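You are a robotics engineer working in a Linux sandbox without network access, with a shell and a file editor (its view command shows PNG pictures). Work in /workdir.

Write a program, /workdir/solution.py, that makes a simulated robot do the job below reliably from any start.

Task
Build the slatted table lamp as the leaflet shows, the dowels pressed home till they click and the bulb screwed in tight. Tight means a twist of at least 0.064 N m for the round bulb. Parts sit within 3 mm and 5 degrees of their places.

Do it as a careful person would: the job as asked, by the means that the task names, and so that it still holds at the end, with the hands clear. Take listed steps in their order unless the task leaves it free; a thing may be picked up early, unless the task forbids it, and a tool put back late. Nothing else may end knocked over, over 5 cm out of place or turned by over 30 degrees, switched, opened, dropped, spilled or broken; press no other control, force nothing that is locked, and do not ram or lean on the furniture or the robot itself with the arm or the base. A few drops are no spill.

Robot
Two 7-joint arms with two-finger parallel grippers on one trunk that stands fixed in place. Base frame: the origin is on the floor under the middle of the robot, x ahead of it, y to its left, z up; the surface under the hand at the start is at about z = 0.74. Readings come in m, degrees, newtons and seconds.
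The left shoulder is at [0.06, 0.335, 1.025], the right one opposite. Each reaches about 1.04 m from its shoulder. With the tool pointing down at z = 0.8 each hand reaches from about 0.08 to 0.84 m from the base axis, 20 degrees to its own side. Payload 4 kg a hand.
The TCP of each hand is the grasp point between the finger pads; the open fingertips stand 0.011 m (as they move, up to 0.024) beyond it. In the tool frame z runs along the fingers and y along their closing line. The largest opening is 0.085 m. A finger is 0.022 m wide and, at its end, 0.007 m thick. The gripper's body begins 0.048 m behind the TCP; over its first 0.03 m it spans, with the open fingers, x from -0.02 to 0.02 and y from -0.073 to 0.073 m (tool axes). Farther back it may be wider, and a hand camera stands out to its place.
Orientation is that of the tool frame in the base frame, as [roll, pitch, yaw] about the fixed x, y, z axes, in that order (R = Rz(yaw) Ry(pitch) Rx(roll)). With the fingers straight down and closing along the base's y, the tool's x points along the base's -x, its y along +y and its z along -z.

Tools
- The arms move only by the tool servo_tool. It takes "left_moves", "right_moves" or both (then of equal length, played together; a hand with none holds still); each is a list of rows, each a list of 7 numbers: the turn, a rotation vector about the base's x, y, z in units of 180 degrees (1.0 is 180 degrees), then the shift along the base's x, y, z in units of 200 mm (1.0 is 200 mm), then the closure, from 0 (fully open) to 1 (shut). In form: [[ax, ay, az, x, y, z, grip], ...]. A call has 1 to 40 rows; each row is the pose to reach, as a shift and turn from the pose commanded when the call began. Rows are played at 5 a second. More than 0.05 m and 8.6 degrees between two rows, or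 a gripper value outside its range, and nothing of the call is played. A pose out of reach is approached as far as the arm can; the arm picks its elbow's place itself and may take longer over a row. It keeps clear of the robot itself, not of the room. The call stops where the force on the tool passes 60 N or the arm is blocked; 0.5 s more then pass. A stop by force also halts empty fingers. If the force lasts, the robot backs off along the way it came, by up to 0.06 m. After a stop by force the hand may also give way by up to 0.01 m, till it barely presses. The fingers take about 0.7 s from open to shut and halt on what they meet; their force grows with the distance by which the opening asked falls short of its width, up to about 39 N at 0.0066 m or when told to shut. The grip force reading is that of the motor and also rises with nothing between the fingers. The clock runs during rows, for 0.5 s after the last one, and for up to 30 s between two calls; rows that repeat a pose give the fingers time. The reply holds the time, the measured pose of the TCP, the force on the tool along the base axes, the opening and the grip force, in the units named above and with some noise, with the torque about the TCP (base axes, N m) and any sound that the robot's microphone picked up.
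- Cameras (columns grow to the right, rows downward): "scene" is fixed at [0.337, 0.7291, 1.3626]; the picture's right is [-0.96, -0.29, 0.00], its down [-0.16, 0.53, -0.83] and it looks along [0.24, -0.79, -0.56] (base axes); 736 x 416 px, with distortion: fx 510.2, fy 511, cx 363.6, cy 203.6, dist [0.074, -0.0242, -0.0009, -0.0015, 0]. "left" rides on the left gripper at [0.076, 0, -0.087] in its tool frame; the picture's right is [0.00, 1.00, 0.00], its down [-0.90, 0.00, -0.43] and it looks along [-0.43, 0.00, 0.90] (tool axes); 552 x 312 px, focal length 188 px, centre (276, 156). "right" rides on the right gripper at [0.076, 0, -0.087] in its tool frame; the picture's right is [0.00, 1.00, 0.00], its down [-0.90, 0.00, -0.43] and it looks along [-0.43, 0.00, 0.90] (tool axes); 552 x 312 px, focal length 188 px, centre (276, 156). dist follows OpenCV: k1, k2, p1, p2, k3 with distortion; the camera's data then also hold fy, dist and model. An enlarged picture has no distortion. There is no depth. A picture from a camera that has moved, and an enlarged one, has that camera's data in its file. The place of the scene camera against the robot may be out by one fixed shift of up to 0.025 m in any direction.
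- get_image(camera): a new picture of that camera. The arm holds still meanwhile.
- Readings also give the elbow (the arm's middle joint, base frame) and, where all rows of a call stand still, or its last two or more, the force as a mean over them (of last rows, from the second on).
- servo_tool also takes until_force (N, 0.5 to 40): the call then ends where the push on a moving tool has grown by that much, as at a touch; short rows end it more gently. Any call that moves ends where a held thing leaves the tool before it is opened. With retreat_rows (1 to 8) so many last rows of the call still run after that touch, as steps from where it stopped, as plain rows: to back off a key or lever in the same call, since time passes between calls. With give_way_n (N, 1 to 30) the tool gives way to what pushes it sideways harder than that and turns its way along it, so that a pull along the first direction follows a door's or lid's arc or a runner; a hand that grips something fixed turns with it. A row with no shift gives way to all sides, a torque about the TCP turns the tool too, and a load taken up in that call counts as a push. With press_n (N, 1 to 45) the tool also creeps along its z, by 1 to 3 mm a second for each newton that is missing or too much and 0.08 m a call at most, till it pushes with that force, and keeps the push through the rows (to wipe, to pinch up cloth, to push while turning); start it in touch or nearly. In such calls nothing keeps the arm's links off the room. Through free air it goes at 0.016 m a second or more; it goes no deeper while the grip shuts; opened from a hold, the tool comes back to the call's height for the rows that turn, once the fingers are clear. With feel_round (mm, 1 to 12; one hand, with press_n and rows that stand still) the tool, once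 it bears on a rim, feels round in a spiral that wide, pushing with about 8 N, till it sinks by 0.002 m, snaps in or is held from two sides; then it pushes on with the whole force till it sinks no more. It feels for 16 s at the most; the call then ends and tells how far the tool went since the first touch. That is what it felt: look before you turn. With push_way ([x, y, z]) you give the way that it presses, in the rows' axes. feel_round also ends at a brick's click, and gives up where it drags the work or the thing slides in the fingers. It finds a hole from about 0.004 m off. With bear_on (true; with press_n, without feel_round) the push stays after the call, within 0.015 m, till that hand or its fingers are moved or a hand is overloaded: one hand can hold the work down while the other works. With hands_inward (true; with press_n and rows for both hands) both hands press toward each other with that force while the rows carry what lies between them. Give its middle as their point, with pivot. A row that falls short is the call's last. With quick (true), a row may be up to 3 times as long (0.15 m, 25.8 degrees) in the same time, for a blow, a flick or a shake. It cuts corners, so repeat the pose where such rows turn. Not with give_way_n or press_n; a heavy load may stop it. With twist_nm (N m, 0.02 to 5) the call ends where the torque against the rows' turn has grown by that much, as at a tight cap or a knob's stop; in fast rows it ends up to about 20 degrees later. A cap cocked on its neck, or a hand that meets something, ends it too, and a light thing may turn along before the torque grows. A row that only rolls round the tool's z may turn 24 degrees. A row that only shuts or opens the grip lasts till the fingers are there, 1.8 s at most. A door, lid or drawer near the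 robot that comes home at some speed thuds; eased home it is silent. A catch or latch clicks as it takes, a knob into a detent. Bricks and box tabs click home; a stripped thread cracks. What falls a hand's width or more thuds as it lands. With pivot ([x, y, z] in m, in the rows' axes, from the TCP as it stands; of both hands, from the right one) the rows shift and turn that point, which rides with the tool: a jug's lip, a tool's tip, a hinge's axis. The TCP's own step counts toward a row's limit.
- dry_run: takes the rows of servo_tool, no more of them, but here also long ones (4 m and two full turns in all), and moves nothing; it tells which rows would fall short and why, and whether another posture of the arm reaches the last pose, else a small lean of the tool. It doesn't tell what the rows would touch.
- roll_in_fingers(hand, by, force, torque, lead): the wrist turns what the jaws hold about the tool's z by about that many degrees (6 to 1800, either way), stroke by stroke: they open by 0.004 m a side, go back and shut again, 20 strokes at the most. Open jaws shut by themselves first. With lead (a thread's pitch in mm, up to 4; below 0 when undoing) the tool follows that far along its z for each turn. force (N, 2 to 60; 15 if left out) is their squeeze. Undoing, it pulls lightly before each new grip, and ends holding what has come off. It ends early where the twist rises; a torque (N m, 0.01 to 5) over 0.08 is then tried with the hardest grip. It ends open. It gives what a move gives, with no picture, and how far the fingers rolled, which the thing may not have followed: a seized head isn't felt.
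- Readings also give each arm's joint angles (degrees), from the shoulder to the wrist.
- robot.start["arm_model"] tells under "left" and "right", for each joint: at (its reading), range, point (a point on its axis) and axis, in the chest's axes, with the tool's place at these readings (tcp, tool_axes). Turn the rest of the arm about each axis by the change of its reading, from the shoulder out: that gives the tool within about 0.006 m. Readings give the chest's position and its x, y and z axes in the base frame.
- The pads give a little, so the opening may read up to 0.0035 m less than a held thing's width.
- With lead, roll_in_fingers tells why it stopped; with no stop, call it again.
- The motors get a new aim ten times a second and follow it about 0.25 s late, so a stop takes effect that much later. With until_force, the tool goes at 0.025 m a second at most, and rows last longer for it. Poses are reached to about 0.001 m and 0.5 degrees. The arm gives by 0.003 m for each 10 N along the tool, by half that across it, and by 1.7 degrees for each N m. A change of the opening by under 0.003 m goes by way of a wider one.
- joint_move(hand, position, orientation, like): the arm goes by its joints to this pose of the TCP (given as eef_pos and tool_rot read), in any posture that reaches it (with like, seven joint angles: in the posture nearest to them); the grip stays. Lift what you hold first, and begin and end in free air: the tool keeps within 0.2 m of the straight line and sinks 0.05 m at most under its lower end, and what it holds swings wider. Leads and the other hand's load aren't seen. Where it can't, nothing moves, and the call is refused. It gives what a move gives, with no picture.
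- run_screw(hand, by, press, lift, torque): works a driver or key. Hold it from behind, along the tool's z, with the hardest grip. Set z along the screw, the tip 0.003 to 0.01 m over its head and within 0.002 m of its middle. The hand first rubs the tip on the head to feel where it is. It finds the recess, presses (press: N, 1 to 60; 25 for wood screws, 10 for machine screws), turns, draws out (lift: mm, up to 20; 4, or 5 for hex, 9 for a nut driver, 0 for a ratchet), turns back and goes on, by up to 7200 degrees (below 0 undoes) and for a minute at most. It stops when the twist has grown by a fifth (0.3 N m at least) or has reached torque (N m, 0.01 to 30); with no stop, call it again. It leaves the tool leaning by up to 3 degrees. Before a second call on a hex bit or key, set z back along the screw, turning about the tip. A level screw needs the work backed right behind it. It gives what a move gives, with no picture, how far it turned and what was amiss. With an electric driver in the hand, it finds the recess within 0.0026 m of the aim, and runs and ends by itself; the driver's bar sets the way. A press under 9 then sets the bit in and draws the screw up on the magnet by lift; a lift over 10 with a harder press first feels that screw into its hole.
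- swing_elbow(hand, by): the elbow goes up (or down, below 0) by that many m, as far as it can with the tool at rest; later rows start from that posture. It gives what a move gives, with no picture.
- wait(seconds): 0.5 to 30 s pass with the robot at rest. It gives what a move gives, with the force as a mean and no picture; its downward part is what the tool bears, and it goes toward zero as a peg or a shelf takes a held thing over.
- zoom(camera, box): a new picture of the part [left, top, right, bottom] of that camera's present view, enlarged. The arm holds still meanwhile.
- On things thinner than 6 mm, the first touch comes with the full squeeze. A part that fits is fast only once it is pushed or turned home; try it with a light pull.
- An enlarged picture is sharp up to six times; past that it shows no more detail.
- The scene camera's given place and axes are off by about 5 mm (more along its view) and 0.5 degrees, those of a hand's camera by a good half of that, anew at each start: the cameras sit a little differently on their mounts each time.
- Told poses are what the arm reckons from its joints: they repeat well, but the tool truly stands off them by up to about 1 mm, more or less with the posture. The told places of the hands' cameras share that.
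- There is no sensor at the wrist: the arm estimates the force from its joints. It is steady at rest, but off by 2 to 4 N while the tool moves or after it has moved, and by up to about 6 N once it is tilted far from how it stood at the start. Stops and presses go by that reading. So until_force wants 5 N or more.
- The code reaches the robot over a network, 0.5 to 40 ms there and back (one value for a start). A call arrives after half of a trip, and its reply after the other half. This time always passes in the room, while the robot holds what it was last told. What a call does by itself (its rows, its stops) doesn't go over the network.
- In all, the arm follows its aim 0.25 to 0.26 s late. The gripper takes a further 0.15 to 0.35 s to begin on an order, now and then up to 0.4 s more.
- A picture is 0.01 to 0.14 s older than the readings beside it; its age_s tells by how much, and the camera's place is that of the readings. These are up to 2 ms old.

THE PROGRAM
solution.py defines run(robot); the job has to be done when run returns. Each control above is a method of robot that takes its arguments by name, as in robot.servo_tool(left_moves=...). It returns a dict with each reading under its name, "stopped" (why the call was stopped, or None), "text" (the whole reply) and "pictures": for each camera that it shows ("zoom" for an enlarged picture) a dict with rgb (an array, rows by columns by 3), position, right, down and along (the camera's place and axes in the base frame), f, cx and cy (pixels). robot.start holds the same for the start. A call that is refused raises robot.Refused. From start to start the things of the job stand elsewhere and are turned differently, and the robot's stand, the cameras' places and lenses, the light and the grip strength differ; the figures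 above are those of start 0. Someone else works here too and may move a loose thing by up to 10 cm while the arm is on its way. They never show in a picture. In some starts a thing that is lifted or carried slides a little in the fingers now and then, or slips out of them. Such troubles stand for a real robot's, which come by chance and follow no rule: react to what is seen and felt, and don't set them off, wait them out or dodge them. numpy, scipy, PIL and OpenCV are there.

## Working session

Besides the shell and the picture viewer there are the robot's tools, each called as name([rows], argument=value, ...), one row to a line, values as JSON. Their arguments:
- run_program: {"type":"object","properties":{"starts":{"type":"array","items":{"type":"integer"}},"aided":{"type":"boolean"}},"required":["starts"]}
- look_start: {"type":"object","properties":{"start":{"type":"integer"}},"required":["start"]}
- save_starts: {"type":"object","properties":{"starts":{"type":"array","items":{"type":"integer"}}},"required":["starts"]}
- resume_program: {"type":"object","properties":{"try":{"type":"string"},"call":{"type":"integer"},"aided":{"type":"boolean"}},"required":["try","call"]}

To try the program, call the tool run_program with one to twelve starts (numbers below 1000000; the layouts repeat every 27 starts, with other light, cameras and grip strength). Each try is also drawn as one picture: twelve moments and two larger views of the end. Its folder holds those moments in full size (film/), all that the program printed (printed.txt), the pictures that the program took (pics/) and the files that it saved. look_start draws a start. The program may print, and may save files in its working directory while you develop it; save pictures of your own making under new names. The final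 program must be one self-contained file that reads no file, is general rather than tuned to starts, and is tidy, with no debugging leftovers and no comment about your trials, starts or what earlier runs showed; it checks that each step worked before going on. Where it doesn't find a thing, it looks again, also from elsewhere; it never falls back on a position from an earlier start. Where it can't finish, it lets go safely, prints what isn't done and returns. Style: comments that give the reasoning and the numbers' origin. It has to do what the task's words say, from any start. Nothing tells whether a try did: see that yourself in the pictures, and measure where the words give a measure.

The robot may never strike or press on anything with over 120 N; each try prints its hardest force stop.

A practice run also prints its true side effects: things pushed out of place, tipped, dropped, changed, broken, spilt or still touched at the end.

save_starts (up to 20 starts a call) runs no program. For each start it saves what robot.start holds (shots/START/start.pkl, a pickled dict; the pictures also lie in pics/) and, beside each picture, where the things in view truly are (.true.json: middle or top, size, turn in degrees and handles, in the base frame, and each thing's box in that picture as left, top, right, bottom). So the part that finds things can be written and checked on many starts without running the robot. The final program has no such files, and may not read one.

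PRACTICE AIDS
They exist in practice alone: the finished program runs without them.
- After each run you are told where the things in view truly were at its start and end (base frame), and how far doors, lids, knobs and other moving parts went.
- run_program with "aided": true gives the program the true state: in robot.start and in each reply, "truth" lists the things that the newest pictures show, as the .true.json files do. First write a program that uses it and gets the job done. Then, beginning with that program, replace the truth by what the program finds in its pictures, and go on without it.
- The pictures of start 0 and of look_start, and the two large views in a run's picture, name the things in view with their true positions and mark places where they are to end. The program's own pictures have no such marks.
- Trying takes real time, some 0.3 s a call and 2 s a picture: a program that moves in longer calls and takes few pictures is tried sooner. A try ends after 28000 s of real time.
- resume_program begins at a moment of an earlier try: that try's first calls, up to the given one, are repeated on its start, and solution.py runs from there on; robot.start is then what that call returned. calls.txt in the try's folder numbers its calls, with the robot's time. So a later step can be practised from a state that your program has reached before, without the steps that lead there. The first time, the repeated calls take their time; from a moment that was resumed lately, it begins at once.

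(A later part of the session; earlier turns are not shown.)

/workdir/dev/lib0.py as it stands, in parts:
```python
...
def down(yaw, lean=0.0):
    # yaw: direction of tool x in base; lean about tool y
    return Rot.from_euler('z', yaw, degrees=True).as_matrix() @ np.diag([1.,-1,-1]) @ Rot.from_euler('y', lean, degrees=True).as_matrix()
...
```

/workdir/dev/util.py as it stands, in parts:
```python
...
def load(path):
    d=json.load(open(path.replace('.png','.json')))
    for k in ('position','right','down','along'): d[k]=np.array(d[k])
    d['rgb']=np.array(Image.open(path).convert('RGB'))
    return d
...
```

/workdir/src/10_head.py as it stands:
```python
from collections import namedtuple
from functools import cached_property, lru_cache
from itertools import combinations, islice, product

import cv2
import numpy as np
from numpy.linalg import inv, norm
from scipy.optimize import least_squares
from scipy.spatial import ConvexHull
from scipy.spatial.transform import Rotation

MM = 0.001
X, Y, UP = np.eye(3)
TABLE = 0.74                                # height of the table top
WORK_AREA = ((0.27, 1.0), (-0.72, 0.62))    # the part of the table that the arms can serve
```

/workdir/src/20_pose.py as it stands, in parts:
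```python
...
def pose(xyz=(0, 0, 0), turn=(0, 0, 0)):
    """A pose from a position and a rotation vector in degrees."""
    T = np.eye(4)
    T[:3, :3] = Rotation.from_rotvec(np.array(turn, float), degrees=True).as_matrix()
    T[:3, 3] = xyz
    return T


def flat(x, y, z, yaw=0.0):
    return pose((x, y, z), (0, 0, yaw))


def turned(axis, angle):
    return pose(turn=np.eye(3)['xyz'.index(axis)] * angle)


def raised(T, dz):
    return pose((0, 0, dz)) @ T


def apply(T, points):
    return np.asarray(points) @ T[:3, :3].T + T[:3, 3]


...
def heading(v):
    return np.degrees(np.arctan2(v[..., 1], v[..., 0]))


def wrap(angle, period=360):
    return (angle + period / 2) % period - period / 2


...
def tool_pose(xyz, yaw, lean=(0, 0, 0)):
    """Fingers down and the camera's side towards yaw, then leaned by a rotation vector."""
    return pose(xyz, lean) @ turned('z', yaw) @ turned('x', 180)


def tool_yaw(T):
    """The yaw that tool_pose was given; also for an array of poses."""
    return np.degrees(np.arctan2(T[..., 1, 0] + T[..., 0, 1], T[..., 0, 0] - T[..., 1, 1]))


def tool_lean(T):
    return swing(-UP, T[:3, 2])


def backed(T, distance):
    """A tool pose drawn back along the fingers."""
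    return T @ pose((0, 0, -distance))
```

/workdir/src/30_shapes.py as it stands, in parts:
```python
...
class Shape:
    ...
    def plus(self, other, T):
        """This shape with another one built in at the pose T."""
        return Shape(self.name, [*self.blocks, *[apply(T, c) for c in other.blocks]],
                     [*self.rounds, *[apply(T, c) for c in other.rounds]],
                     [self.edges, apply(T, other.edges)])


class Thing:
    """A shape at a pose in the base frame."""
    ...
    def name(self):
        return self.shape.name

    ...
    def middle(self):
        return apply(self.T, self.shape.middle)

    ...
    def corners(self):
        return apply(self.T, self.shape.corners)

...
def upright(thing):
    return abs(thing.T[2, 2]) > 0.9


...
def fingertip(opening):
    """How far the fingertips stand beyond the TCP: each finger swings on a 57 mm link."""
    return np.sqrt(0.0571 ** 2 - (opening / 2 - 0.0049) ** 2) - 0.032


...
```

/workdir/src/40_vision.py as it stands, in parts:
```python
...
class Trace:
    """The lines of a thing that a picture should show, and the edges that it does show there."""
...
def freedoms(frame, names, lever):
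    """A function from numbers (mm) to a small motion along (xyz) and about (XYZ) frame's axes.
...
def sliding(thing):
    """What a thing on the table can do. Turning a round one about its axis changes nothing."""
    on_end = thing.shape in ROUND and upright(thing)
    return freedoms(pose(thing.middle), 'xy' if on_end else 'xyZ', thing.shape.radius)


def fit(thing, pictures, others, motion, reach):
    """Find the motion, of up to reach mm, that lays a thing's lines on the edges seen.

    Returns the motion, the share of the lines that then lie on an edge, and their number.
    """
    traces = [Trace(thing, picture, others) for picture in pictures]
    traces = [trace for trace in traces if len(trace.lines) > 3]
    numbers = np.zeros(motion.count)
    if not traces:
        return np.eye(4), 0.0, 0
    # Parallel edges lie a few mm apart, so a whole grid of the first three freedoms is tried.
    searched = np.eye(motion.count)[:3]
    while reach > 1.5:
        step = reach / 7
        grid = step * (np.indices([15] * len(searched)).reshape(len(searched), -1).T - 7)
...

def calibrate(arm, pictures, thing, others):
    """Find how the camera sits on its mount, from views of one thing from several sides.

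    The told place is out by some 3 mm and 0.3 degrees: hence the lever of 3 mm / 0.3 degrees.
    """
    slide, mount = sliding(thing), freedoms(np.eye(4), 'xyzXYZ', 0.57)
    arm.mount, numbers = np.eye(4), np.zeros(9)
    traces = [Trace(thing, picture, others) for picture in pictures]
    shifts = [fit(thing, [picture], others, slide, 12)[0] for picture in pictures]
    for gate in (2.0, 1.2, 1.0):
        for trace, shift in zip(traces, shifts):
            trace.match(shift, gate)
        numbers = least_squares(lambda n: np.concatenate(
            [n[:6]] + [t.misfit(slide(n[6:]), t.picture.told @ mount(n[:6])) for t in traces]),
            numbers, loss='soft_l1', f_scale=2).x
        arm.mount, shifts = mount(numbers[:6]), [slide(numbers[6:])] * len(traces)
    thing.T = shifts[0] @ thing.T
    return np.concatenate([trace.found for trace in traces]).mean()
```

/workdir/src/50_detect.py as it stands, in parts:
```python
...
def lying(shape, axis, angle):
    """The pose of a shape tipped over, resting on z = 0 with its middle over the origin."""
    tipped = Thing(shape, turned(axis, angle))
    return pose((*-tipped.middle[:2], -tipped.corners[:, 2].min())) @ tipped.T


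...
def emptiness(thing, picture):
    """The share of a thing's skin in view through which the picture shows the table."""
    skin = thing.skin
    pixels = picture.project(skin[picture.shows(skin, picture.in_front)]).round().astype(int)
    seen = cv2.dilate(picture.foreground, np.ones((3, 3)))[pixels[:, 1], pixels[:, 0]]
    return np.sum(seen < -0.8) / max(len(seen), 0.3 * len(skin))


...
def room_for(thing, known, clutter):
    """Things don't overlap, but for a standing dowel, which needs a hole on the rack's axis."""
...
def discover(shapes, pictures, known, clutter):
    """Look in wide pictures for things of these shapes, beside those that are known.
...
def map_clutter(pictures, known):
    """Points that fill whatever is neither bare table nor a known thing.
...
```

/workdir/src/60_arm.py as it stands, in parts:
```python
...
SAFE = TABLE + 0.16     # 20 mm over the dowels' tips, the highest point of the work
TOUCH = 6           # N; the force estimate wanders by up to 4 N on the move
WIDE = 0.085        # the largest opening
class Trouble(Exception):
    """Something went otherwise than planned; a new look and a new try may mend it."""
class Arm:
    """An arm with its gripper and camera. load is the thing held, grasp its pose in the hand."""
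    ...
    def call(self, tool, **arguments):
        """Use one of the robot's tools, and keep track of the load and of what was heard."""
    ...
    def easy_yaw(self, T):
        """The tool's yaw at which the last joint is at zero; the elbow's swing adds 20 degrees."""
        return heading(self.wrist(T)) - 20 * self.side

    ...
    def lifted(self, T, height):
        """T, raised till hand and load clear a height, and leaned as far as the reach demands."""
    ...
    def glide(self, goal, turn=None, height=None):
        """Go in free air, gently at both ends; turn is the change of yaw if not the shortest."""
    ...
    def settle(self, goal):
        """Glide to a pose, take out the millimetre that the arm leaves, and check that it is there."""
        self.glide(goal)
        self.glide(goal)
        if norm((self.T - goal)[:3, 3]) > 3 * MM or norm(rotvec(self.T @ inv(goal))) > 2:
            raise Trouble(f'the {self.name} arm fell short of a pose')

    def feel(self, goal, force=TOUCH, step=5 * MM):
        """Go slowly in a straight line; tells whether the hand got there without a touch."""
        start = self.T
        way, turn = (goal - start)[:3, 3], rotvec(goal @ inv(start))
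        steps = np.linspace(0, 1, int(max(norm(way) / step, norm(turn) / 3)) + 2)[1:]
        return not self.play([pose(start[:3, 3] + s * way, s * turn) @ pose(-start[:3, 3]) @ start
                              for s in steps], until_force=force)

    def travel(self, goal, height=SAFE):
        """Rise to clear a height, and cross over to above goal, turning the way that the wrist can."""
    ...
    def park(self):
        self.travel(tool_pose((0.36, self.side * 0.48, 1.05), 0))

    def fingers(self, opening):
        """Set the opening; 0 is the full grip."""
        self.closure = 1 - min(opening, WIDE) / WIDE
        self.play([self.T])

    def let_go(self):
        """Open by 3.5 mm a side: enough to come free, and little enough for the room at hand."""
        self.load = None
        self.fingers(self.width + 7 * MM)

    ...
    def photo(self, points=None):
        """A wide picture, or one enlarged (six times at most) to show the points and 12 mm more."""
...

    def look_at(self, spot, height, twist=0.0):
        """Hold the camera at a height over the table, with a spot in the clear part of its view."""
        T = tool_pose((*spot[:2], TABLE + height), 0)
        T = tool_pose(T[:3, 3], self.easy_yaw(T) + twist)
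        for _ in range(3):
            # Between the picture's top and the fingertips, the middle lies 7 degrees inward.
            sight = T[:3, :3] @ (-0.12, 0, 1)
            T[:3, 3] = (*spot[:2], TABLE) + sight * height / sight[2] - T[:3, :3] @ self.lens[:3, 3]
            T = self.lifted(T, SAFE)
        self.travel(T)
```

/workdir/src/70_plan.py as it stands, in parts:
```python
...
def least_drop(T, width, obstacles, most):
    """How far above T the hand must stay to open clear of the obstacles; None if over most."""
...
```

```bash
cd /workdir; grep -i -A1 "roll" runs/005_start13/printed.txt | cut -c1-700 | head -8
cat > src/80_job.py <<'E'
# ---------------------------------------------------------------- the job

# The leaflet's steps: the part, its place on the base, and the height over the table (mm) at
# which its underside first meets the lamp: the base's top, the socket, the bulb, the dowels.
Step = namedtuple('Step', 'shape place entry')
STEPS = [Step(DOWEL, flat(x * MM, y * MM, 10 * MM), 26) for x, y in HOLES]
STEPS += [Step(BULB, flat(0, 0, 19 * MM), 56), Step(TUBE, flat(0, 0, 26 * MM), 91)]
for level in (26, 70):
    STEPS += [Step(LONG, flat(0, y * MM, level * MM), 140) for y in (-45, 45)]
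    STEPS += [Step(SHORT, flat(x * MM, 0, (level + 22) * MM, 90), 140) for x in (-65, 65)]
STEPS += [Step(FRAME, flat(0, 0, 114 * MM), 140)]

# From 0.37 m up, a picture shows a strip of the table 0.34 m deep and about 0.6 m wide well.
STATIONS = [(0.45, 0.33), (0.78, 0.33), (0.78, 0.02), (0.45, 0.02),
            (0.45, -0.17), (0.78, -0.17), (0.78, -0.48), (0.45, -0.48)]
# The fingers come down this much wider than a part; the second is for tight places.
SPARES = (14 * MM, 8 * MM)
# Where a part doesn't enter, it is tried again beside the measured place (mm).
NUDGES = [(0, 0), (0, 0), (1.5, 0), (-1.5, 0), (0, 1.5), (0, -1.5)]
SURE = 0.62         # share of a thing's lines that lie on edges, at the least, where it really is
THREAD = 9 * MM     # the bulb sinks by this as it is screwed in: 2.5 turns of a 3.6 mm thread
TRIES = 14


class Unfinished(Exception):
    """The job can't be taken further."""


class Scene:
    """What is where on the table, kept up to date with the hand cameras."""

    def __init__(self, robot):
        readings = dict(robot.start)
        self.arms = [Arm(robot, readings, name) for name in ('left', 'right')]
        self.arm = None                                 # the one at work; the other is parked
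        self.things, self.clutter = [], np.zeros((0, 3))
        self.missing, self.last_seen = [BASE, RACK] + [step.shape for step in STEPS], {}

    def use(self, arm):
        if arm is not self.arm:
            for other in self.arms:
                if other is not arm:
                    other.park()
            self.arm = arm
        return arm

    def others(self, *these):
        return [t for t in self.things if t not in these and all(t is not arm.load for arm in self.arms)]

    def known(self, name):
        return [thing for thing in self.things if thing.name == name]

    def lose(self, thing):
        self.things.remove(thing)
        self.missing.append(thing.shape)
        self.last_seen[thing.name] = thing.middle

    def adopt(self, pictures, clutter):
        for thing in discover(self.missing, pictures, self.others(), clutter):
            self.things.append(thing)
            self.missing.remove(thing.shape)

    def view(self, spot, height=0.37, yaw=0.0, arm=None):
        self.use(arm or self.arms[int(spot[1] < -0.08)]).look_at(spot, height, yaw)
        return self.arm.photo()

    def tour(self, stations, again=False):
        """Pictures from the stations; from other places and sides if they are taken again."""
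        if again:
            return [self.view((x - 0.03, y + 0.06), 0.33, 45 * np.sign(-y - 0.02)) for x, y in stations]
        return [self.view(station) for station in stations]

    def survey(self):
        """Look over the whole table, and calibrate each camera on the base on the way."""
        pictures = []
        for arm, stations in zip(self.arms, (STATIONS[:4], STATIONS[4:])):
            self.use(arm).fingers(WIDE)
            views = self.tour(stations)
            for attempt in range(3):
                bases = discover([BASE], views, [], self.clutter)
                if bases and self.calibrate(arm, bases[0]):
                    break
                views = [self.view(spot, 0.4 - 0.04 * attempt, 0, arm)
                         for spot in product((0.45, 0.7), (-0.12, 0.12))] + views[:4]
            else:
                raise Unfinished('the base was not found')
            pictures += views
        self.adopt(pictures, self.clutter)
        if self.missing:
            pictures = self.tour(STATIONS[::-1], again=True)
            self.adopt(pictures, self.clutter)
        self.clutter = map_clutter(pictures, self.things)

    def calibrate(self, arm, base):
        """Views from opposite sides show the camera's shift, from two heights its tilt."""
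        easy, pictures = arm.easy_yaw(tool_pose(base.middle, 0)), []
        for twist, height in ((0, 0.42), (105, 0.28), (0, 0.28), (-105, 0.28)):
            arm.look_at(base.middle, height, easy + twist)
            pictures.append(arm.photo(base.corners))
        if calibrate(arm, pictures, base) > SURE:
            return True
        arm.mount = np.eye(4)
        return False

    def refresh(self):
        """Check a wide picture against what is known; tells whether anything has moved."""
        picture = self.arm.photo()
        moved = [t for t in self.others() if t.shape is not RACK and emptiness(t, picture) > 0.25]
        for thing in moved:
            self.lose(thing)
        if self.missing:
            self.adopt([picture], self.clutter)
        return bool(moved)

    def find(self, name):
        """The known things of a name. If there is none, look where one was, then everywhere."""
        pictures = []
        for yaw in (0, 50, -50) if name in self.last_seen else ():
            if not self.known(name):
                pictures.append(self.view(self.last_seen[name], 0.36, yaw))
                self.adopt(pictures, self.clutter)
        for again in (False, True):
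            if not self.known(name):
                pictures = self.tour(STATIONS, again)
                self.adopt(pictures, self.clutter)
        if not self.known(name):
            self.adopt(pictures, self.clutter[:0])      # it may have been taken for clutter
        if not self.known(name):
            raise Unfinished(f'no {name} was found')
        return self.known(name)

    @property
    def lamp(self):
        return self.find('base')[0]

    def measure(self, thing):
        """Fit a thing on the table anew to a close picture, or lose it."""
        picture = self.arm.photo(thing.corners)
        guesses = [thing]
        if thing.shape in (LONG, SHORT) and abs(thing.T[2, 0]) < 0.5:
            rest = POSTURES[thing.name][int(upright(thing))][0]
            guesses.append(Thing(thing.shape, flat(*thing.middle[:2], TABLE, heading(thing.T[:3, 0])) @ rest))
        fits = [fit(guess, [picture], self.others(thing), sliding(guess), 12) for guess in guesses]
        best = int(fits[-1][1] > fits[0][1] + 0.05)
        shift, share, count = fits[best]
        before, thing.T = thing.corners, shift @ guesses[best].T
        if share < SURE or count < 20 or emptiness(thing, picture) > 0.14:
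            self.lose(thing)
            raise Trouble(f'the {thing.name} is not where it was')
        if norm(thing.corners - before, axis=1).max() > 6 * MM:
            raise Trouble(f'the {thing.name} lies otherwise than planned for')

    def measure_load(self, picture):
        """Fit the held part to a picture: it can slide between the pads, and swing about them."""
        arm, held = self.arm, picture.in_front[1]
        for reach in (8, 30):
            shift, share, _ = fit(held, [picture], self.others(),
                                  freedoms(arm.T, 'xzYyXZ', held.shape.radius), reach)
            if share > SURE:
                held.T = arm.load.T = shift @ held.T
                arm.grasp = inv(arm.T) @ held.T
                return
        raise Trouble(f'the {held.name} is not seen in the hand as it was gripped')

    def measure_lamp(self, picture, *new):
        """Fit the lamp to a picture; tells whether it is still there, and loses it if not."""
        lamp = self.lamp
        shift, share, count = fit(lamp, [picture], [*self.others(), *new], sliding(lamp), 12)
        if share < SURE or count < 40:
            self.lose(lamp)
            return False
        lamp.T = shift @ lamp.T
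        return True


class Job(Scene):
    """The handling of the parts, step by step."""

    def __init__(self, robot):
        super().__init__(robot)
        self.done = 0               # how many of the STEPS
        self.fast = False           # whether the present step's dowel has clicked or bulb is tight
        self.site = None            # where the base is to stand, while it is being moved there
        self.origin = None          # where the load was picked up

    def plan(self, thing, goals, **limits):
        """A plan with room to spare, else a tight one, else one that doubts the clutter."""
        for spare, clutter in ((SPARES[0], self.clutter), (SPARES[1], self.clutter), (SPARES[1], self.clutter[:0])):
            found = plan(self.arms, thing, goals, self.others(thing), clutter, spare, **limits)
            if found:
                return found
        return None

    def pick(self, plan):
        """Look at the part from above and again from close by, then take it and lift it."""
        arm, thing, grasp = self.use(plan.arm), plan.thing, plan.grasp
        arm.travel(backed(thing.T @ grasp.hand, 0.1))
        if self.refresh():
            raise Trouble('something has been moved')
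        arm.fingers(grasp.width + plan.spare)
        for distance in (0.05, 0.0):
            self.measure(thing)
            if not arm.feel(backed(thing.T @ grasp.hand, distance)):
                raise Trouble(f'the hand met something on its way to the {thing.name}')
            arm.settle(backed(thing.T @ grasp.hand, distance))
        arm.fingers(0)
        if abs(arm.opening - grasp.width) > 4 * MM:
            arm.fingers(grasp.width + plan.spare)
            raise Trouble(f'the fingers missed the {thing.name}')
        self.origin = thing.T
        arm.load, arm.grasp, arm.width = thing, grasp.held, arm.opening
        arm.glide(raised(arm.T, 0.03))

    def release(self):
        self.arm.let_go()
        self.arm.glide(backed(self.arm.T, 0.05))

    def put_down(self, goal):
        """Set the load down on the table (or back in the rack) by feel."""
        arm, thing = self.arm, self.arm.load
        arm.travel(goal @ inv(arm.grasp))
        self.refresh()
        self.measure_load(arm.photo(thing.corners))
        if not room_for(Thing(thing.shape, goal), self.others(), self.clutter[:0]):
            raise Trouble(f'the place for the {thing.name} is taken')
        if arm.feel(raised(goal, 0.03) @ inv(arm.grasp)):
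            arm.settle(raised(goal, 0.03) @ inv(arm.grasp))
            arm.feel(raised(goal, -1.5 * MM) @ inv(arm.grasp), step=2.5 * MM)
        if (thing.T - goal)[2, 3] > 5 * MM:
            raise Trouble(f'the {thing.name} did not come down to the table')
        self.release()
        thing.T = goal

    def free_spots(self, thing):
        """Three places within easy reach where a thing can be gripped again from any side."""
        spots = np.array(list(product(np.arange(0.38, 0.67, 0.02), np.arange(-0.5, 0.41, 0.02))))
        planned = [Thing(BASE, self.site)] if self.site is not None else []
        taken = np.vstack([self.clutter] + [other.skin for other in self.others(thing) + planned])
        room = cKDTree(taken[:, :2]).query(spots)[0] - thing.shape.radius
        cost = (norm(spots - thing.middle[:2], axis=1) + norm(spots - (0.45, 0), axis=1)
                + 30 * np.maximum(0.05 - room, 0))
        return spots[cost.argsort()[:3]]

    def relocate(self, thing):
        """Bring a part to a free spot, and nearer to the posture that it has in the lamp.

        A hand can lean by 45 degrees to either side, so one move can tip a part up or lay it
        down. A slat on its side is stood on its end, to be gripped by its other two faces next.
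        """
        rests, any_yaw = [], range(0, 360, 30)
        if thing.shape in (LONG, SHORT) and abs(thing.T[2, 1]) > 0.9:
            rests.append((lying(thing.shape, 'y', 90), any_yaw))
        elif thing.shape is not DOWEL:
            rests.append((np.eye(4), any_yaw))
        if not upright(thing):
            # Failing that, it is laid with its top towards the robot, where it is easiest to tip.
            rests.append((POSTURES[thing.name][1][0], (150, 180, 210)))
        for rest, yaws in rests:
            found = self.plan(thing, [flat(*spot, TABLE, yaw) @ rest
                                      for spot in self.free_spots(thing) for yaw in yaws])
            if found:
                self.pick(found)
                return self.put_down(found.goal)
        raise Unfinished(f'there is no way to grip the {thing.name}')

    def recover(self):
        """After trouble: put back what is held, or note that it fell, and lift the hand clear."""
        for arm in self.arms:
            thing = arm.load
            if thing and arm.opening > arm.width - 5 * MM:
                with suppress(Trouble):
                    self.use(arm)
                    self.put_down(self.origin)
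            if arm.load:
                with suppress(Trouble):
                    arm.feel(pose((0, 0, TABLE - thing.corners[:, 2].min())) @ arm.T)
                arm.let_go()
                self.lose(thing)
        with suppress(Trouble):
            self.arm.glide(backed(self.arm.T, 0.02))
            self.arm.glide(self.arm.lifted(self.arm.T, SAFE))

    def persist(self, action):
        """Repeat an action till it tells that it is done."""
        for _ in range(TRIES):
            try:
                if action():
                    return
            except Trouble as trouble:
                print(f'Trying again: {trouble}.')
                self.recover()
        raise Unfinished('a step kept failing')

    # Step 1: the base

    def crowd(self, site):
        """The things that would lie too near a lamp on this site to be gripped beside it.

        The hand is 69 mm wide to each side at the lamp's height, and the lamp's side stands
        11 mm within its base; the bulb and the shade are gripped early, and higher up.
        """
        def distance(points):
            return norm(np.maximum(np.abs(apply(inv(site), points)[:, :2]) - (0.088, 0.068), 0), axis=1).min()

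        return [t for t in self.others(self.lamp) if distance(t.skin) < (0.025 if t.shape in ROUND else 0.045)]

    def choose_site(self):
        """The place for the base that takes the fewest moves, among those that both arms reach.

        With the fingers straight down over the dowels a hand reaches 0.70 m from its shoulder,
        and the lamp's farthest grip lies 0.08 m from its middle.
        """
        def cost(site):
            reach = max(norm(site[:2, 3] - arm.shoulder[:2]) for arm in self.arms)
            crowd = self.crowd(site) if reach < 0.615 else None
            if crowd is None or any(thing.shape in (RACK, DOWEL) for thing in crowd):
                return np.inf
            way = norm((site - now)[:2, 3]) + abs(wrap(heading(site[:3, 0]) - heading(now[:3, 0]), 180)) / 900
            return len(crowd) + 1.2 * (site is not now) + way + reach

        now = self.lamp.T
        return min([now] + [flat(x, y, TABLE, yaw) for x, y, yaw in product(
            np.arange(0.4, 0.59, 0.02), np.arange(-0.1, 0.11, 0.02), range(0, 180, 15))], key=cost)

    def place_base(self):
        """One move towards a base that stands free on its site; tells whether it does."""
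        base = self.lamp
        if self.site is None:
            self.site = self.choose_site()
        crowd = self.crowd(self.site)
        if crowd:
            self.relocate(crowd[0])
        elif norm((base.T - self.site)[:2, 3]) > 0.01 or abs(base.T[:3, 0] @ self.site[:3, 1]) > 0.1:
            found = self.plan(base, [self.site, self.site @ turned('z', 180)], lean=25)
            if not found:
                raise Unfinished('there is no way to grip the base')
            self.pick(found)
            self.put_down(found.goal)
        else:
            self.site = None
        return self.site is None

    # The other steps

    def bring(self, step):
        """Take a part to its place if one can go there straight, else move one to where it can."""
        lamp = self.lamp
        seat = raised(step.place, THREAD if step.shape is BULB else 0)
        goals = [lamp.T @ seat @ turned('z', yaw) for yaw in range(0, 360, 15 if step.shape in ROUND else 180)]
        # Slats slide down the dowels by themselves; from under 60 mm they do so without a knock.
        limits = dict(rise=step.entry * MM - seat[2, 3] + 0.02, drop=0.0 if step.shape in ROUND else 0.06)
        parts = sorted(self.find(step.shape.name), key=lambda part: norm(part.middle - lamp.middle))
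        for part in parts:
            found = self.plan(part, goals, lean=22 if upright(part) or part.shape is not DOWEL else 58, **limits)
            if found:
                seat = inv(lamp.T) @ found.goal
                self.pick(found)
                return self.insert(step, seat, limits['drop'])
        return self.relocate(parts[0])

    def sight(self):
        """Measure the load and the lamp in one picture, so that the camera's errors cancel."""
        lamp = self.lamp
        picture = self.arm.photo(np.vstack([lamp.corners, self.arm.load.corners]))
        self.measure_load(picture)
        return self.measure_lamp(picture)

    def insert(self, step, seat, most_drop):
        """Lower the load onto its seat, a pose in the lamp's frame, and let go of it there."""
        arm, part = self.arm, self.arm.load
        entry = step.entry * MM - step.place[2, 3] - (THREAD if step.shape is BULB else 0)

        def hand(rise, nudge=(0, 0)):
            return pose((*np.multiply(nudge, MM), rise)) @ self.lamp.T @ seat @ inv(arm.grasp)

        for nudge in NUDGES:
            above = hand(entry + 0.02)
            self.use(arm).travel(above)
            if not (self.sight() and arm.feel(hand(entry + 5 * MM)) and self.sight()):
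                continue
            drop = least_drop(hand(0), arm.width, self.others(), most_drop + 5 * MM)
            if drop is None:
                raise Trouble(f'the {part.name} has slid too far in the fingers')
            arm.settle(hand(entry + 5 * MM, nudge))
            # 8 mm down, a part is past the chamfers, so it is in its hole or over its dowels.
            if arm.feel(hand(max(entry - 8 * MM, drop), nudge), step=2 * MM):
                break
        else:
            raise Trouble(f'the {part.name} does not enter')
        if step.shape is DOWEL:
            self.press(hand(0))
        else:
            arm.feel(hand(drop - 1 * MM), force=2 * TOUCH, step=3 * MM)
        self.release()
        self.lose(part)

    def press(self, seated):
        """Press a dowel till it clicks, at 10 to 12 N; the arm gives 3 mm for each 10 N."""
        self.arm.heard = ''
        self.arm.feel(raised(seated, -8 * MM), force=20, step=2 * MM)
        self.fast = 'snap' in self.arm.heard or 'click' in self.arm.heard

    def inspect(self, step):
        """How far a step's part stands above its place, or None if it isn't on the lamp."""
        for _ in range(3):
            lamp, arm = self.lamp, self.arm
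            part = Thing(step.shape, lamp.T @ step.place)
            arm.travel(tool_pose((*part.middle[:2], SAFE + 0.04), tool_yaw(arm.T)))
            picture = arm.photo(np.vstack([lamp.corners, part.corners]))
            if self.measure_lamp(picture, part):
                part.T = lamp.T @ step.place
                shift, share, count = fit(part, [picture], self.others(), freedoms(part.T, 'z', 1), 20)
                return shift[2, 3] if share > SURE and count > 15 else None
        raise Trouble('the lamp is not seen well')

    def screw_in(self, proud):
        """Turn the bulb till the twist reaches 0.1 N m, well over the 0.064 N m asked for."""
        arm = self.arm
        globe = self.lamp.T[:3, 3] + UP * (0.071 + proud)
        hand = tool_pose(globe + 5 * MM * UP, arm.easy_yaw(tool_pose(globe, 0)))
        arm.travel(backed(hand, 0.06))
        arm.fingers(0.04 + SPARES[0])
        if not self.measure_lamp(arm.photo(self.lamp.corners), Thing(BULB, pose(globe - 0.052 * UP))):
            raise Trouble('the lamp has been moved')
        hand[:2, 3] = self.lamp.T[:2, 3]
        if not arm.feel(hand):
            raise Trouble('the hand met something on its way to the bulb')
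        arm.settle(hand)
        reply = arm.call('roll_in_fingers', hand=arm.name, by=1200, force=15, torque=0.1, lead=3.6)
        self.fast = 'rose to the torque' in reply['text']
        arm.fingers(0.04 + SPARES[0])
        arm.glide(backed(arm.T, 0.05))

    def push_home(self, step, proud):
        """Press on a part that stands proud with the shut fingertips."""
        arm = self.arm
        part = Thing(step.shape, self.lamp.T @ step.place)
        spot = apply(part.T, MM * np.array(GRIPS[part.name][0][0]) + X * 0.026 * (step.shape is TUBE))
        along = heading(part.T[:3, 1 if step.shape is not FRAME else 0])
        easy = arm.easy_yaw(tool_pose(spot, 0))
        hand = tool_pose((*spot[:2], part.corners[:, 2].max() + fingertip(0)), easy + wrap(along - easy, 180))
        arm.travel(raised(hand, proud + 0.02))
        arm.fingers(0)
        arm.feel(raised(hand, proud + 3 * MM))
        if step.shape is DOWEL:
            self.press(hand)
        else:
            arm.feel(hand, force=2 * TOUCH, step=2 * MM)
        arm.glide(backed(arm.T, 0.03))

    def advance(self):
        """One move towards the next step's part in its place; tells whether it is there."""
        step = STEPS[self.done]
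        proud = self.inspect(step) if step.shape in self.missing else None
        if proud is None:
            self.fast = step.shape not in (DOWEL, BULB)
            self.bring(step)
        elif abs(proud) < 2.5 * MM and self.fast:
            self.missing.remove(step.shape)
            self.lamp.shape = self.lamp.shape.plus(step.shape, step.place)
            self.done += 1
            return True
        elif step.shape is BULB:
            self.screw_in(proud)
        else:
            self.push_home(step, proud)
        return False

    def build(self):
        self.survey()
        self.persist(self.place_base)
        while self.done < len(STEPS):
            self.persist(self.advance)


def run(robot):
    job = Job(robot)
    try:
        job.build()
        print('The lamp is built.')
    except (Unfinished, Trouble, robot.Refused) as reason:
        left = ', '.join(step.shape.name for step in STEPS[job.done:])
        print(f'Stopped, because {reason}. Not fitted: {left}.')
        with suppress(Unfinished, Trouble, robot.Refused):
            job.recover()
    for arm in job.arms:
        with suppress(Trouble, robot.Refused):
            arm.park()
E
python3 - <<'E'
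s=open('src/10_head.py').read()
s=s.replace("from functools","from contextlib import suppress\nfrom functools").replace("import ConvexHull","import ConvexHull, cKDTree")
open('src/10_head.py','w').write(s)
s=open('src/60_arm.py').read()
s=s.replace("def look_at(self, spot, height, twist=0.0):","def look_at(self, spot, height, yaw):").replace("""        T = tool_pose((*spot[:2], TABLE + height), 0)
        T = tool_pose(T[:3, 3], self.easy_yaw(T) + twist)
""","""        T = tool_pose((*spot[:2], TABLE + height), yaw)
""")
open('src/60_arm.py','w').write(s)
s=open('src/40_vision.py').read()
s=s.replace("def calibrate(arm, pictures, thing, others):","def calibrate(arm, pictures, thing):").replace("""    traces = [Trace(thing, picture, others) for picture in pictures]
    shifts = [fit(thing, [picture], others, slide, 12)""","""    traces = [Trace(thing, picture, []) for picture in pictures]
    shifts = [fit(thing, [picture], [], slide, 12)""")
open('src/40_vision.py','w').write(s)
E
cat > /tmp/p.py <<'E'
exec(open('/workdir/dev/off.py').read())
W=pickle.load(open('/tmp/worlds.pkl','rb')); SH={s.name:s for s in (BASE,RACK,FRAME,TUBE,BULB,DOWEL,LONG,SHORT)}
class R: start=pickle.load(open('/workdir/shots/0/start.pkl','rb'))
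def desc(p):
    a=p.thing.T@p.grasp.hand; b=p.goal@inv(p.grasp.held)
    return f"{p.arm.name[0]}{p.thing.name[:2]}{norm(tool_lean(a)):.0f}/{norm(tool_lean(b)):.0f}"+('T' if p.spare<0.01 else '')
class J(Job):
    def pick(s,p): s.p=p; s.log.append(desc(p))
    def put_down(s,g): s.p.thing.T=g; s.log[-1]='MOVE:'+s.log[-1]
    def insert(s,step,seat,md):
        d=least_drop(s.lamp.T@seat@inv(s.p.grasp.held),s.p.grasp.width,s.others(s.p.thing),md)
        if d: s.log[-1]+=f"d{d*1000:.0f}"
        s.lose(s.p.thing); s.fast=True
    def inspect(s,step): return 0
for s in (range(27,39) if len(sys.argv)<2 else map(int,sys.argv[1:])):
    t0=time.time(); j=J(R); j.log=[]; j.things=[Thing(SH[n],T) for n,T in W[s][0]]; j.clutter=W[s][1]; j.missing=[]
    try:
        j.persist(j.place_base)
        while j.done<15: j.persist(j.advance)
    except Unfinished as e: j.log.append('FAIL '+str(e))
    print(s,round(time.time()-t0),j.lamp.T[:2,3].round(2),' '.join(j.log))
E
python3 /tmp/p.py
```

```text
t 196.5 left [0.4095, -0.0003, 0.8339] [178.9, 0.0, 139.5] F [-3.3, 0.4, 2.4] T [0.01, -0.33, -0.04] w 0.0572 0.1 None ['fingers rolled: 720.0', 'strokes: 5']
[('lamp base', [0.409, 0.0, 0.768], 25.0, 0, [0.74, 0.796]), ('tube shade', [0.616, 0.108, 0.792], -36.0, 0, [0.74, 0.844]), ('beech dowel', [0.488, -0.014, 0.815], 180.0, 0, [0.75, 0.88]), ('beech dowel', [0.449, 0.069, 0.815], -180.0, 0, [0.75, 0.88]), ('beech dowel', [0.369, -0.07, 0.815], -180.0, 0, [0.75, 0.88]), ('beech dowel', [0.33, 0.013, 0.815], -180.0, 1, [0.75, 0.88]), ('round bulb', [0.409, 0.0, 0.812], 82.0, 0, [0.776, 0.848])]
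t 224.8 left [0.409, -0.0, 0.8333] [179.5, 1.0, -156.5] F [-1.9, 1.5, 0.3] T [-0.21, -0.16, 0.0] w 0.0572 0.1 the twist at the wrist rose to the torque asked for ['fingers rolled: 172.0', 'strokes: 3', 'stopped: the twist at the wrist rose to the torque asked for']
[('lamp base', [0.41, 0.0, 0.768], 25.0, 0, [0.74, 0.796]), ('tube shade', [0.616, 0.108, 0.792], -36.0, 0, [0.74, 0.844]), ('beech dowel', [0.489, -0.014, 0.815], 180.0, 0, [0.75, 0.88]), ('beech dowel', [0.45, 0.069, 0.815], -180.0, 0, [0.75, 0.88]), ('beech dowel', [0.369, -0.07, 0.815], 180.0, 0, [0.75, 0.88]), ('beech dowel', [0.331, 0.013, 0.815], -180.0, 0, [0.75, 0.88]), ('round bulb', [0.41, 0.0, 0.811], -94.0, 0, [0.775, 0.847])]
t 237.2 left [0.4092, 0.0005, 0.8338] [179.5, 1.1, -159.3] F [-1.9, 1.4, 1.0] T [-0.22, -0.23, -0.09] w 0.0572 0.0 the twist at the wrist rose to the torque asked for ['fingers rolled: 2.0', 'strokes: 2', 'stopped: the twist at the wrist rose to the torque asked for']
[('lamp base', [0.41, 0.0, 0.768], 23.0, 0, [0.74, 0.796]), ('tube shade', [0.616, 0.108, 0.792], -36.0, 0, [0.74, 0.844]), ('beech dowel', [0.488, -0.017, 0.815], 178.0, 0, [0.75, 0.88]), ('beech dowel', [0.453, 0.068, 0.815], 178.0, 0, [0.75, 0.88]), ('beech dowel', [0.367, -0.068, 0.815], 178.0, 0, [0.75, 0.88]), ('beech dowel', [0.332, 0.017, 0.815], 178.0, 0, [0.75, 0.88]), ('round bulb', [0.41, 0.0, 0.811], -97.0, 0, [0.775, 0.847])]
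t 249.5 left [0.4094, 0.0008, 0.8345] [179.4, 1.1, -162.5] F [-2.7, 0.3, 0.2] T [-0.06, -0.28, -0.06] w 0.0572 0.0 the twist at the wrist rose to the torque asked for ['fingers rolled: 2.0', 'strokes: 2', 'stopped: the twist at the wrist rose to the torque asked for']
[('lamp base', [0.41, 0.001, 0.768], 20.0, 0, [0.74, 0.796]), ('tube shade', [0.616, 0.108, 0.792], -36.0, 0, [0.74, 0.844]), ('beech dowel', [0.488, -0.021, 0.815], 174.0, 0, [0.75, 0.88]), ('beech dowel', [0.457, 0.066, 0.815], 175.0, 0, [0.75, 0.88]), ('beech dowel', [0.364, -0.065, 0.815], 174.0, 0, [0.75, 0.88]), ('beech dowel', [0.333, 0.022, 0.815], 175.0, 0, [0.75, 0.88]), ('round bulb', [0.41, 0.001, 0.811], -101.0, 0, [0.775, 0.847])]
27 3 [0.48 0.  ] MOVE:llo0/0 MOVE:rba0/0 ldo10/10 ldo10/10 ldo10/10 ldo10/10 lbu10/10 ltu0/0 llo0/0d38 llo0/0d38 rsh0/0d35 rsh0/0d35 llo0/0d18 llo0/0d18 rsh0/0 rsh0/0 rfr0/0
28 3 [ 0.5  -0.02] MOVE:llo0/0 MOVE:rba0/0 ldo10/10 ldo10/10 ldo10/10 ldo10/10 lbu0/0 rtu10/10 llo8/0d59 llo0/0d38 rsh0/0d35 rsh0/0d35 llo0/0d18 llo0/0d18 rsh0/0 rsh0/0 rfr0/0
29 3 [0.45 0.01] MOVE:rsh0/0 ldo10/10 ldo10/10 ldo10/10 ldo10/10 lbu0/0 ltu0/0 llo0/0d38 llo0/0d38 rsh0/0d35 rsh0/0d35 llo0/0d18 llo0/0d18 rsh0/0 rsh0/0 rfr0/0
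30 3 [0.54 0.04] MOVE:lbu0/0 MOVE:lba0/0 ldo10/10 ldo10/10 ldo10/10 ldo10/10 lbu0/0 ltu0/0 llo0/0d38 llo0/0d38 rsh0/0d35 lsh10/10d36 llo0/0d18 llo0/0d18 rsh0/0 rsh0/0 rfr0/0
31 3 [ 0.56 -0.02] MOVE:llo0/0 MOVE:rba0/0 ldo10/10 ldo10/10 ldo10/10 ldo10/10 lbu0/0 rtu0/0 llo0/0d38 llo0/0d38 lsh16/0d29 rsh10/10d36 llo0/0d18 llo0/0d18 rsh0/0 rsh0/0 rfr0/0
32 3 [ 0.54 -0.02] MOVE:rsh0/0 MOVE:rba0/0 ldo10/10 ldo10/10 ldo10/10 ldo10/10 lbu0/0 ltu0/0 llo0/0d38 llo0/0d38 rsh0/0d35 rsh0/0d35 llo0/0d18 llo13/10T rsh0/0 rsh0/0 rfr0/0
33 3 [ 0.48 -0.02] MOVE:llo0/0 MOVE:rba0/0 ldo10/10 ldo10/10 ldo10/10 ldo10/10 lbu0/0 rtu10/10 llo0/0d38 llo8/0d59 rsh0/0d35 rsh0/0d35 llo0/0d18 llo0/0d18 rsh0/0 rsh0/0 rfr13/10
34 3 [ 0.4 -0.1] MOVE:rba0/0 ldo10/10 ldo10/10 ldo10/10 ldo10/10 lbu0/0 rtu0/0 rlo0/0d38 rlo10/10d39 rsh0/0d35 rsh0/0d35 llo0/0d18 llo0/0d18 rsh0/0 rsh0/0 rfr0/0
35 5 [ 0.54 -0.04] MOVE:lsh10/10 MOVE:rba0/0 ldo10/10 ldo10/10 ldo10/10 ldo10/10 rbu10/10 rtu0/0 rlo0/0d38 llo0/0d38 rsh0/0Td35 lsh0/0d35 llo0/0d18 llo10/10d20 rsh0/0 rsh0/0 rfr0/0
36 3 [ 0.56 -0.02] MOVE:rba0/0 ldo10/10 ldo10/10 ldo10/10 ldo10/10 lbu0/0 rtu0/0 rlo8/0d59 llo0/0d38 rsh0/0d35 rsh0/0d35 llo0/0d18 llo13/10d52 rsh0/0 rsh0/0 rfr0/0
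37 6 [0.44 0.04] MOVE:rsh0/0 MOVE:lba10/10T ldo10/10 ldo10/10 ldo10/10 ldo10/10 rbu0/0 ltu0/0 llo0/0d38 llo0/0d38 rsh0/0d35 rsh0/0d35 llo0/0d18 FAIL there is no way to grip the long slat
38 3 [ 0.5  -0.08] MOVE:llo0/0 MOVE:rba0/0 ldo10/10 ldo10/10 ldo10/10 ldo10/10 rbu0/0 rtu0/0 llo0/0d38 llo0/0d38 rsh0/0d35 rsh0/0d35 rlo16/0 llo0/0d18 rsh0/0 rsh0/0 rfr0/0
```

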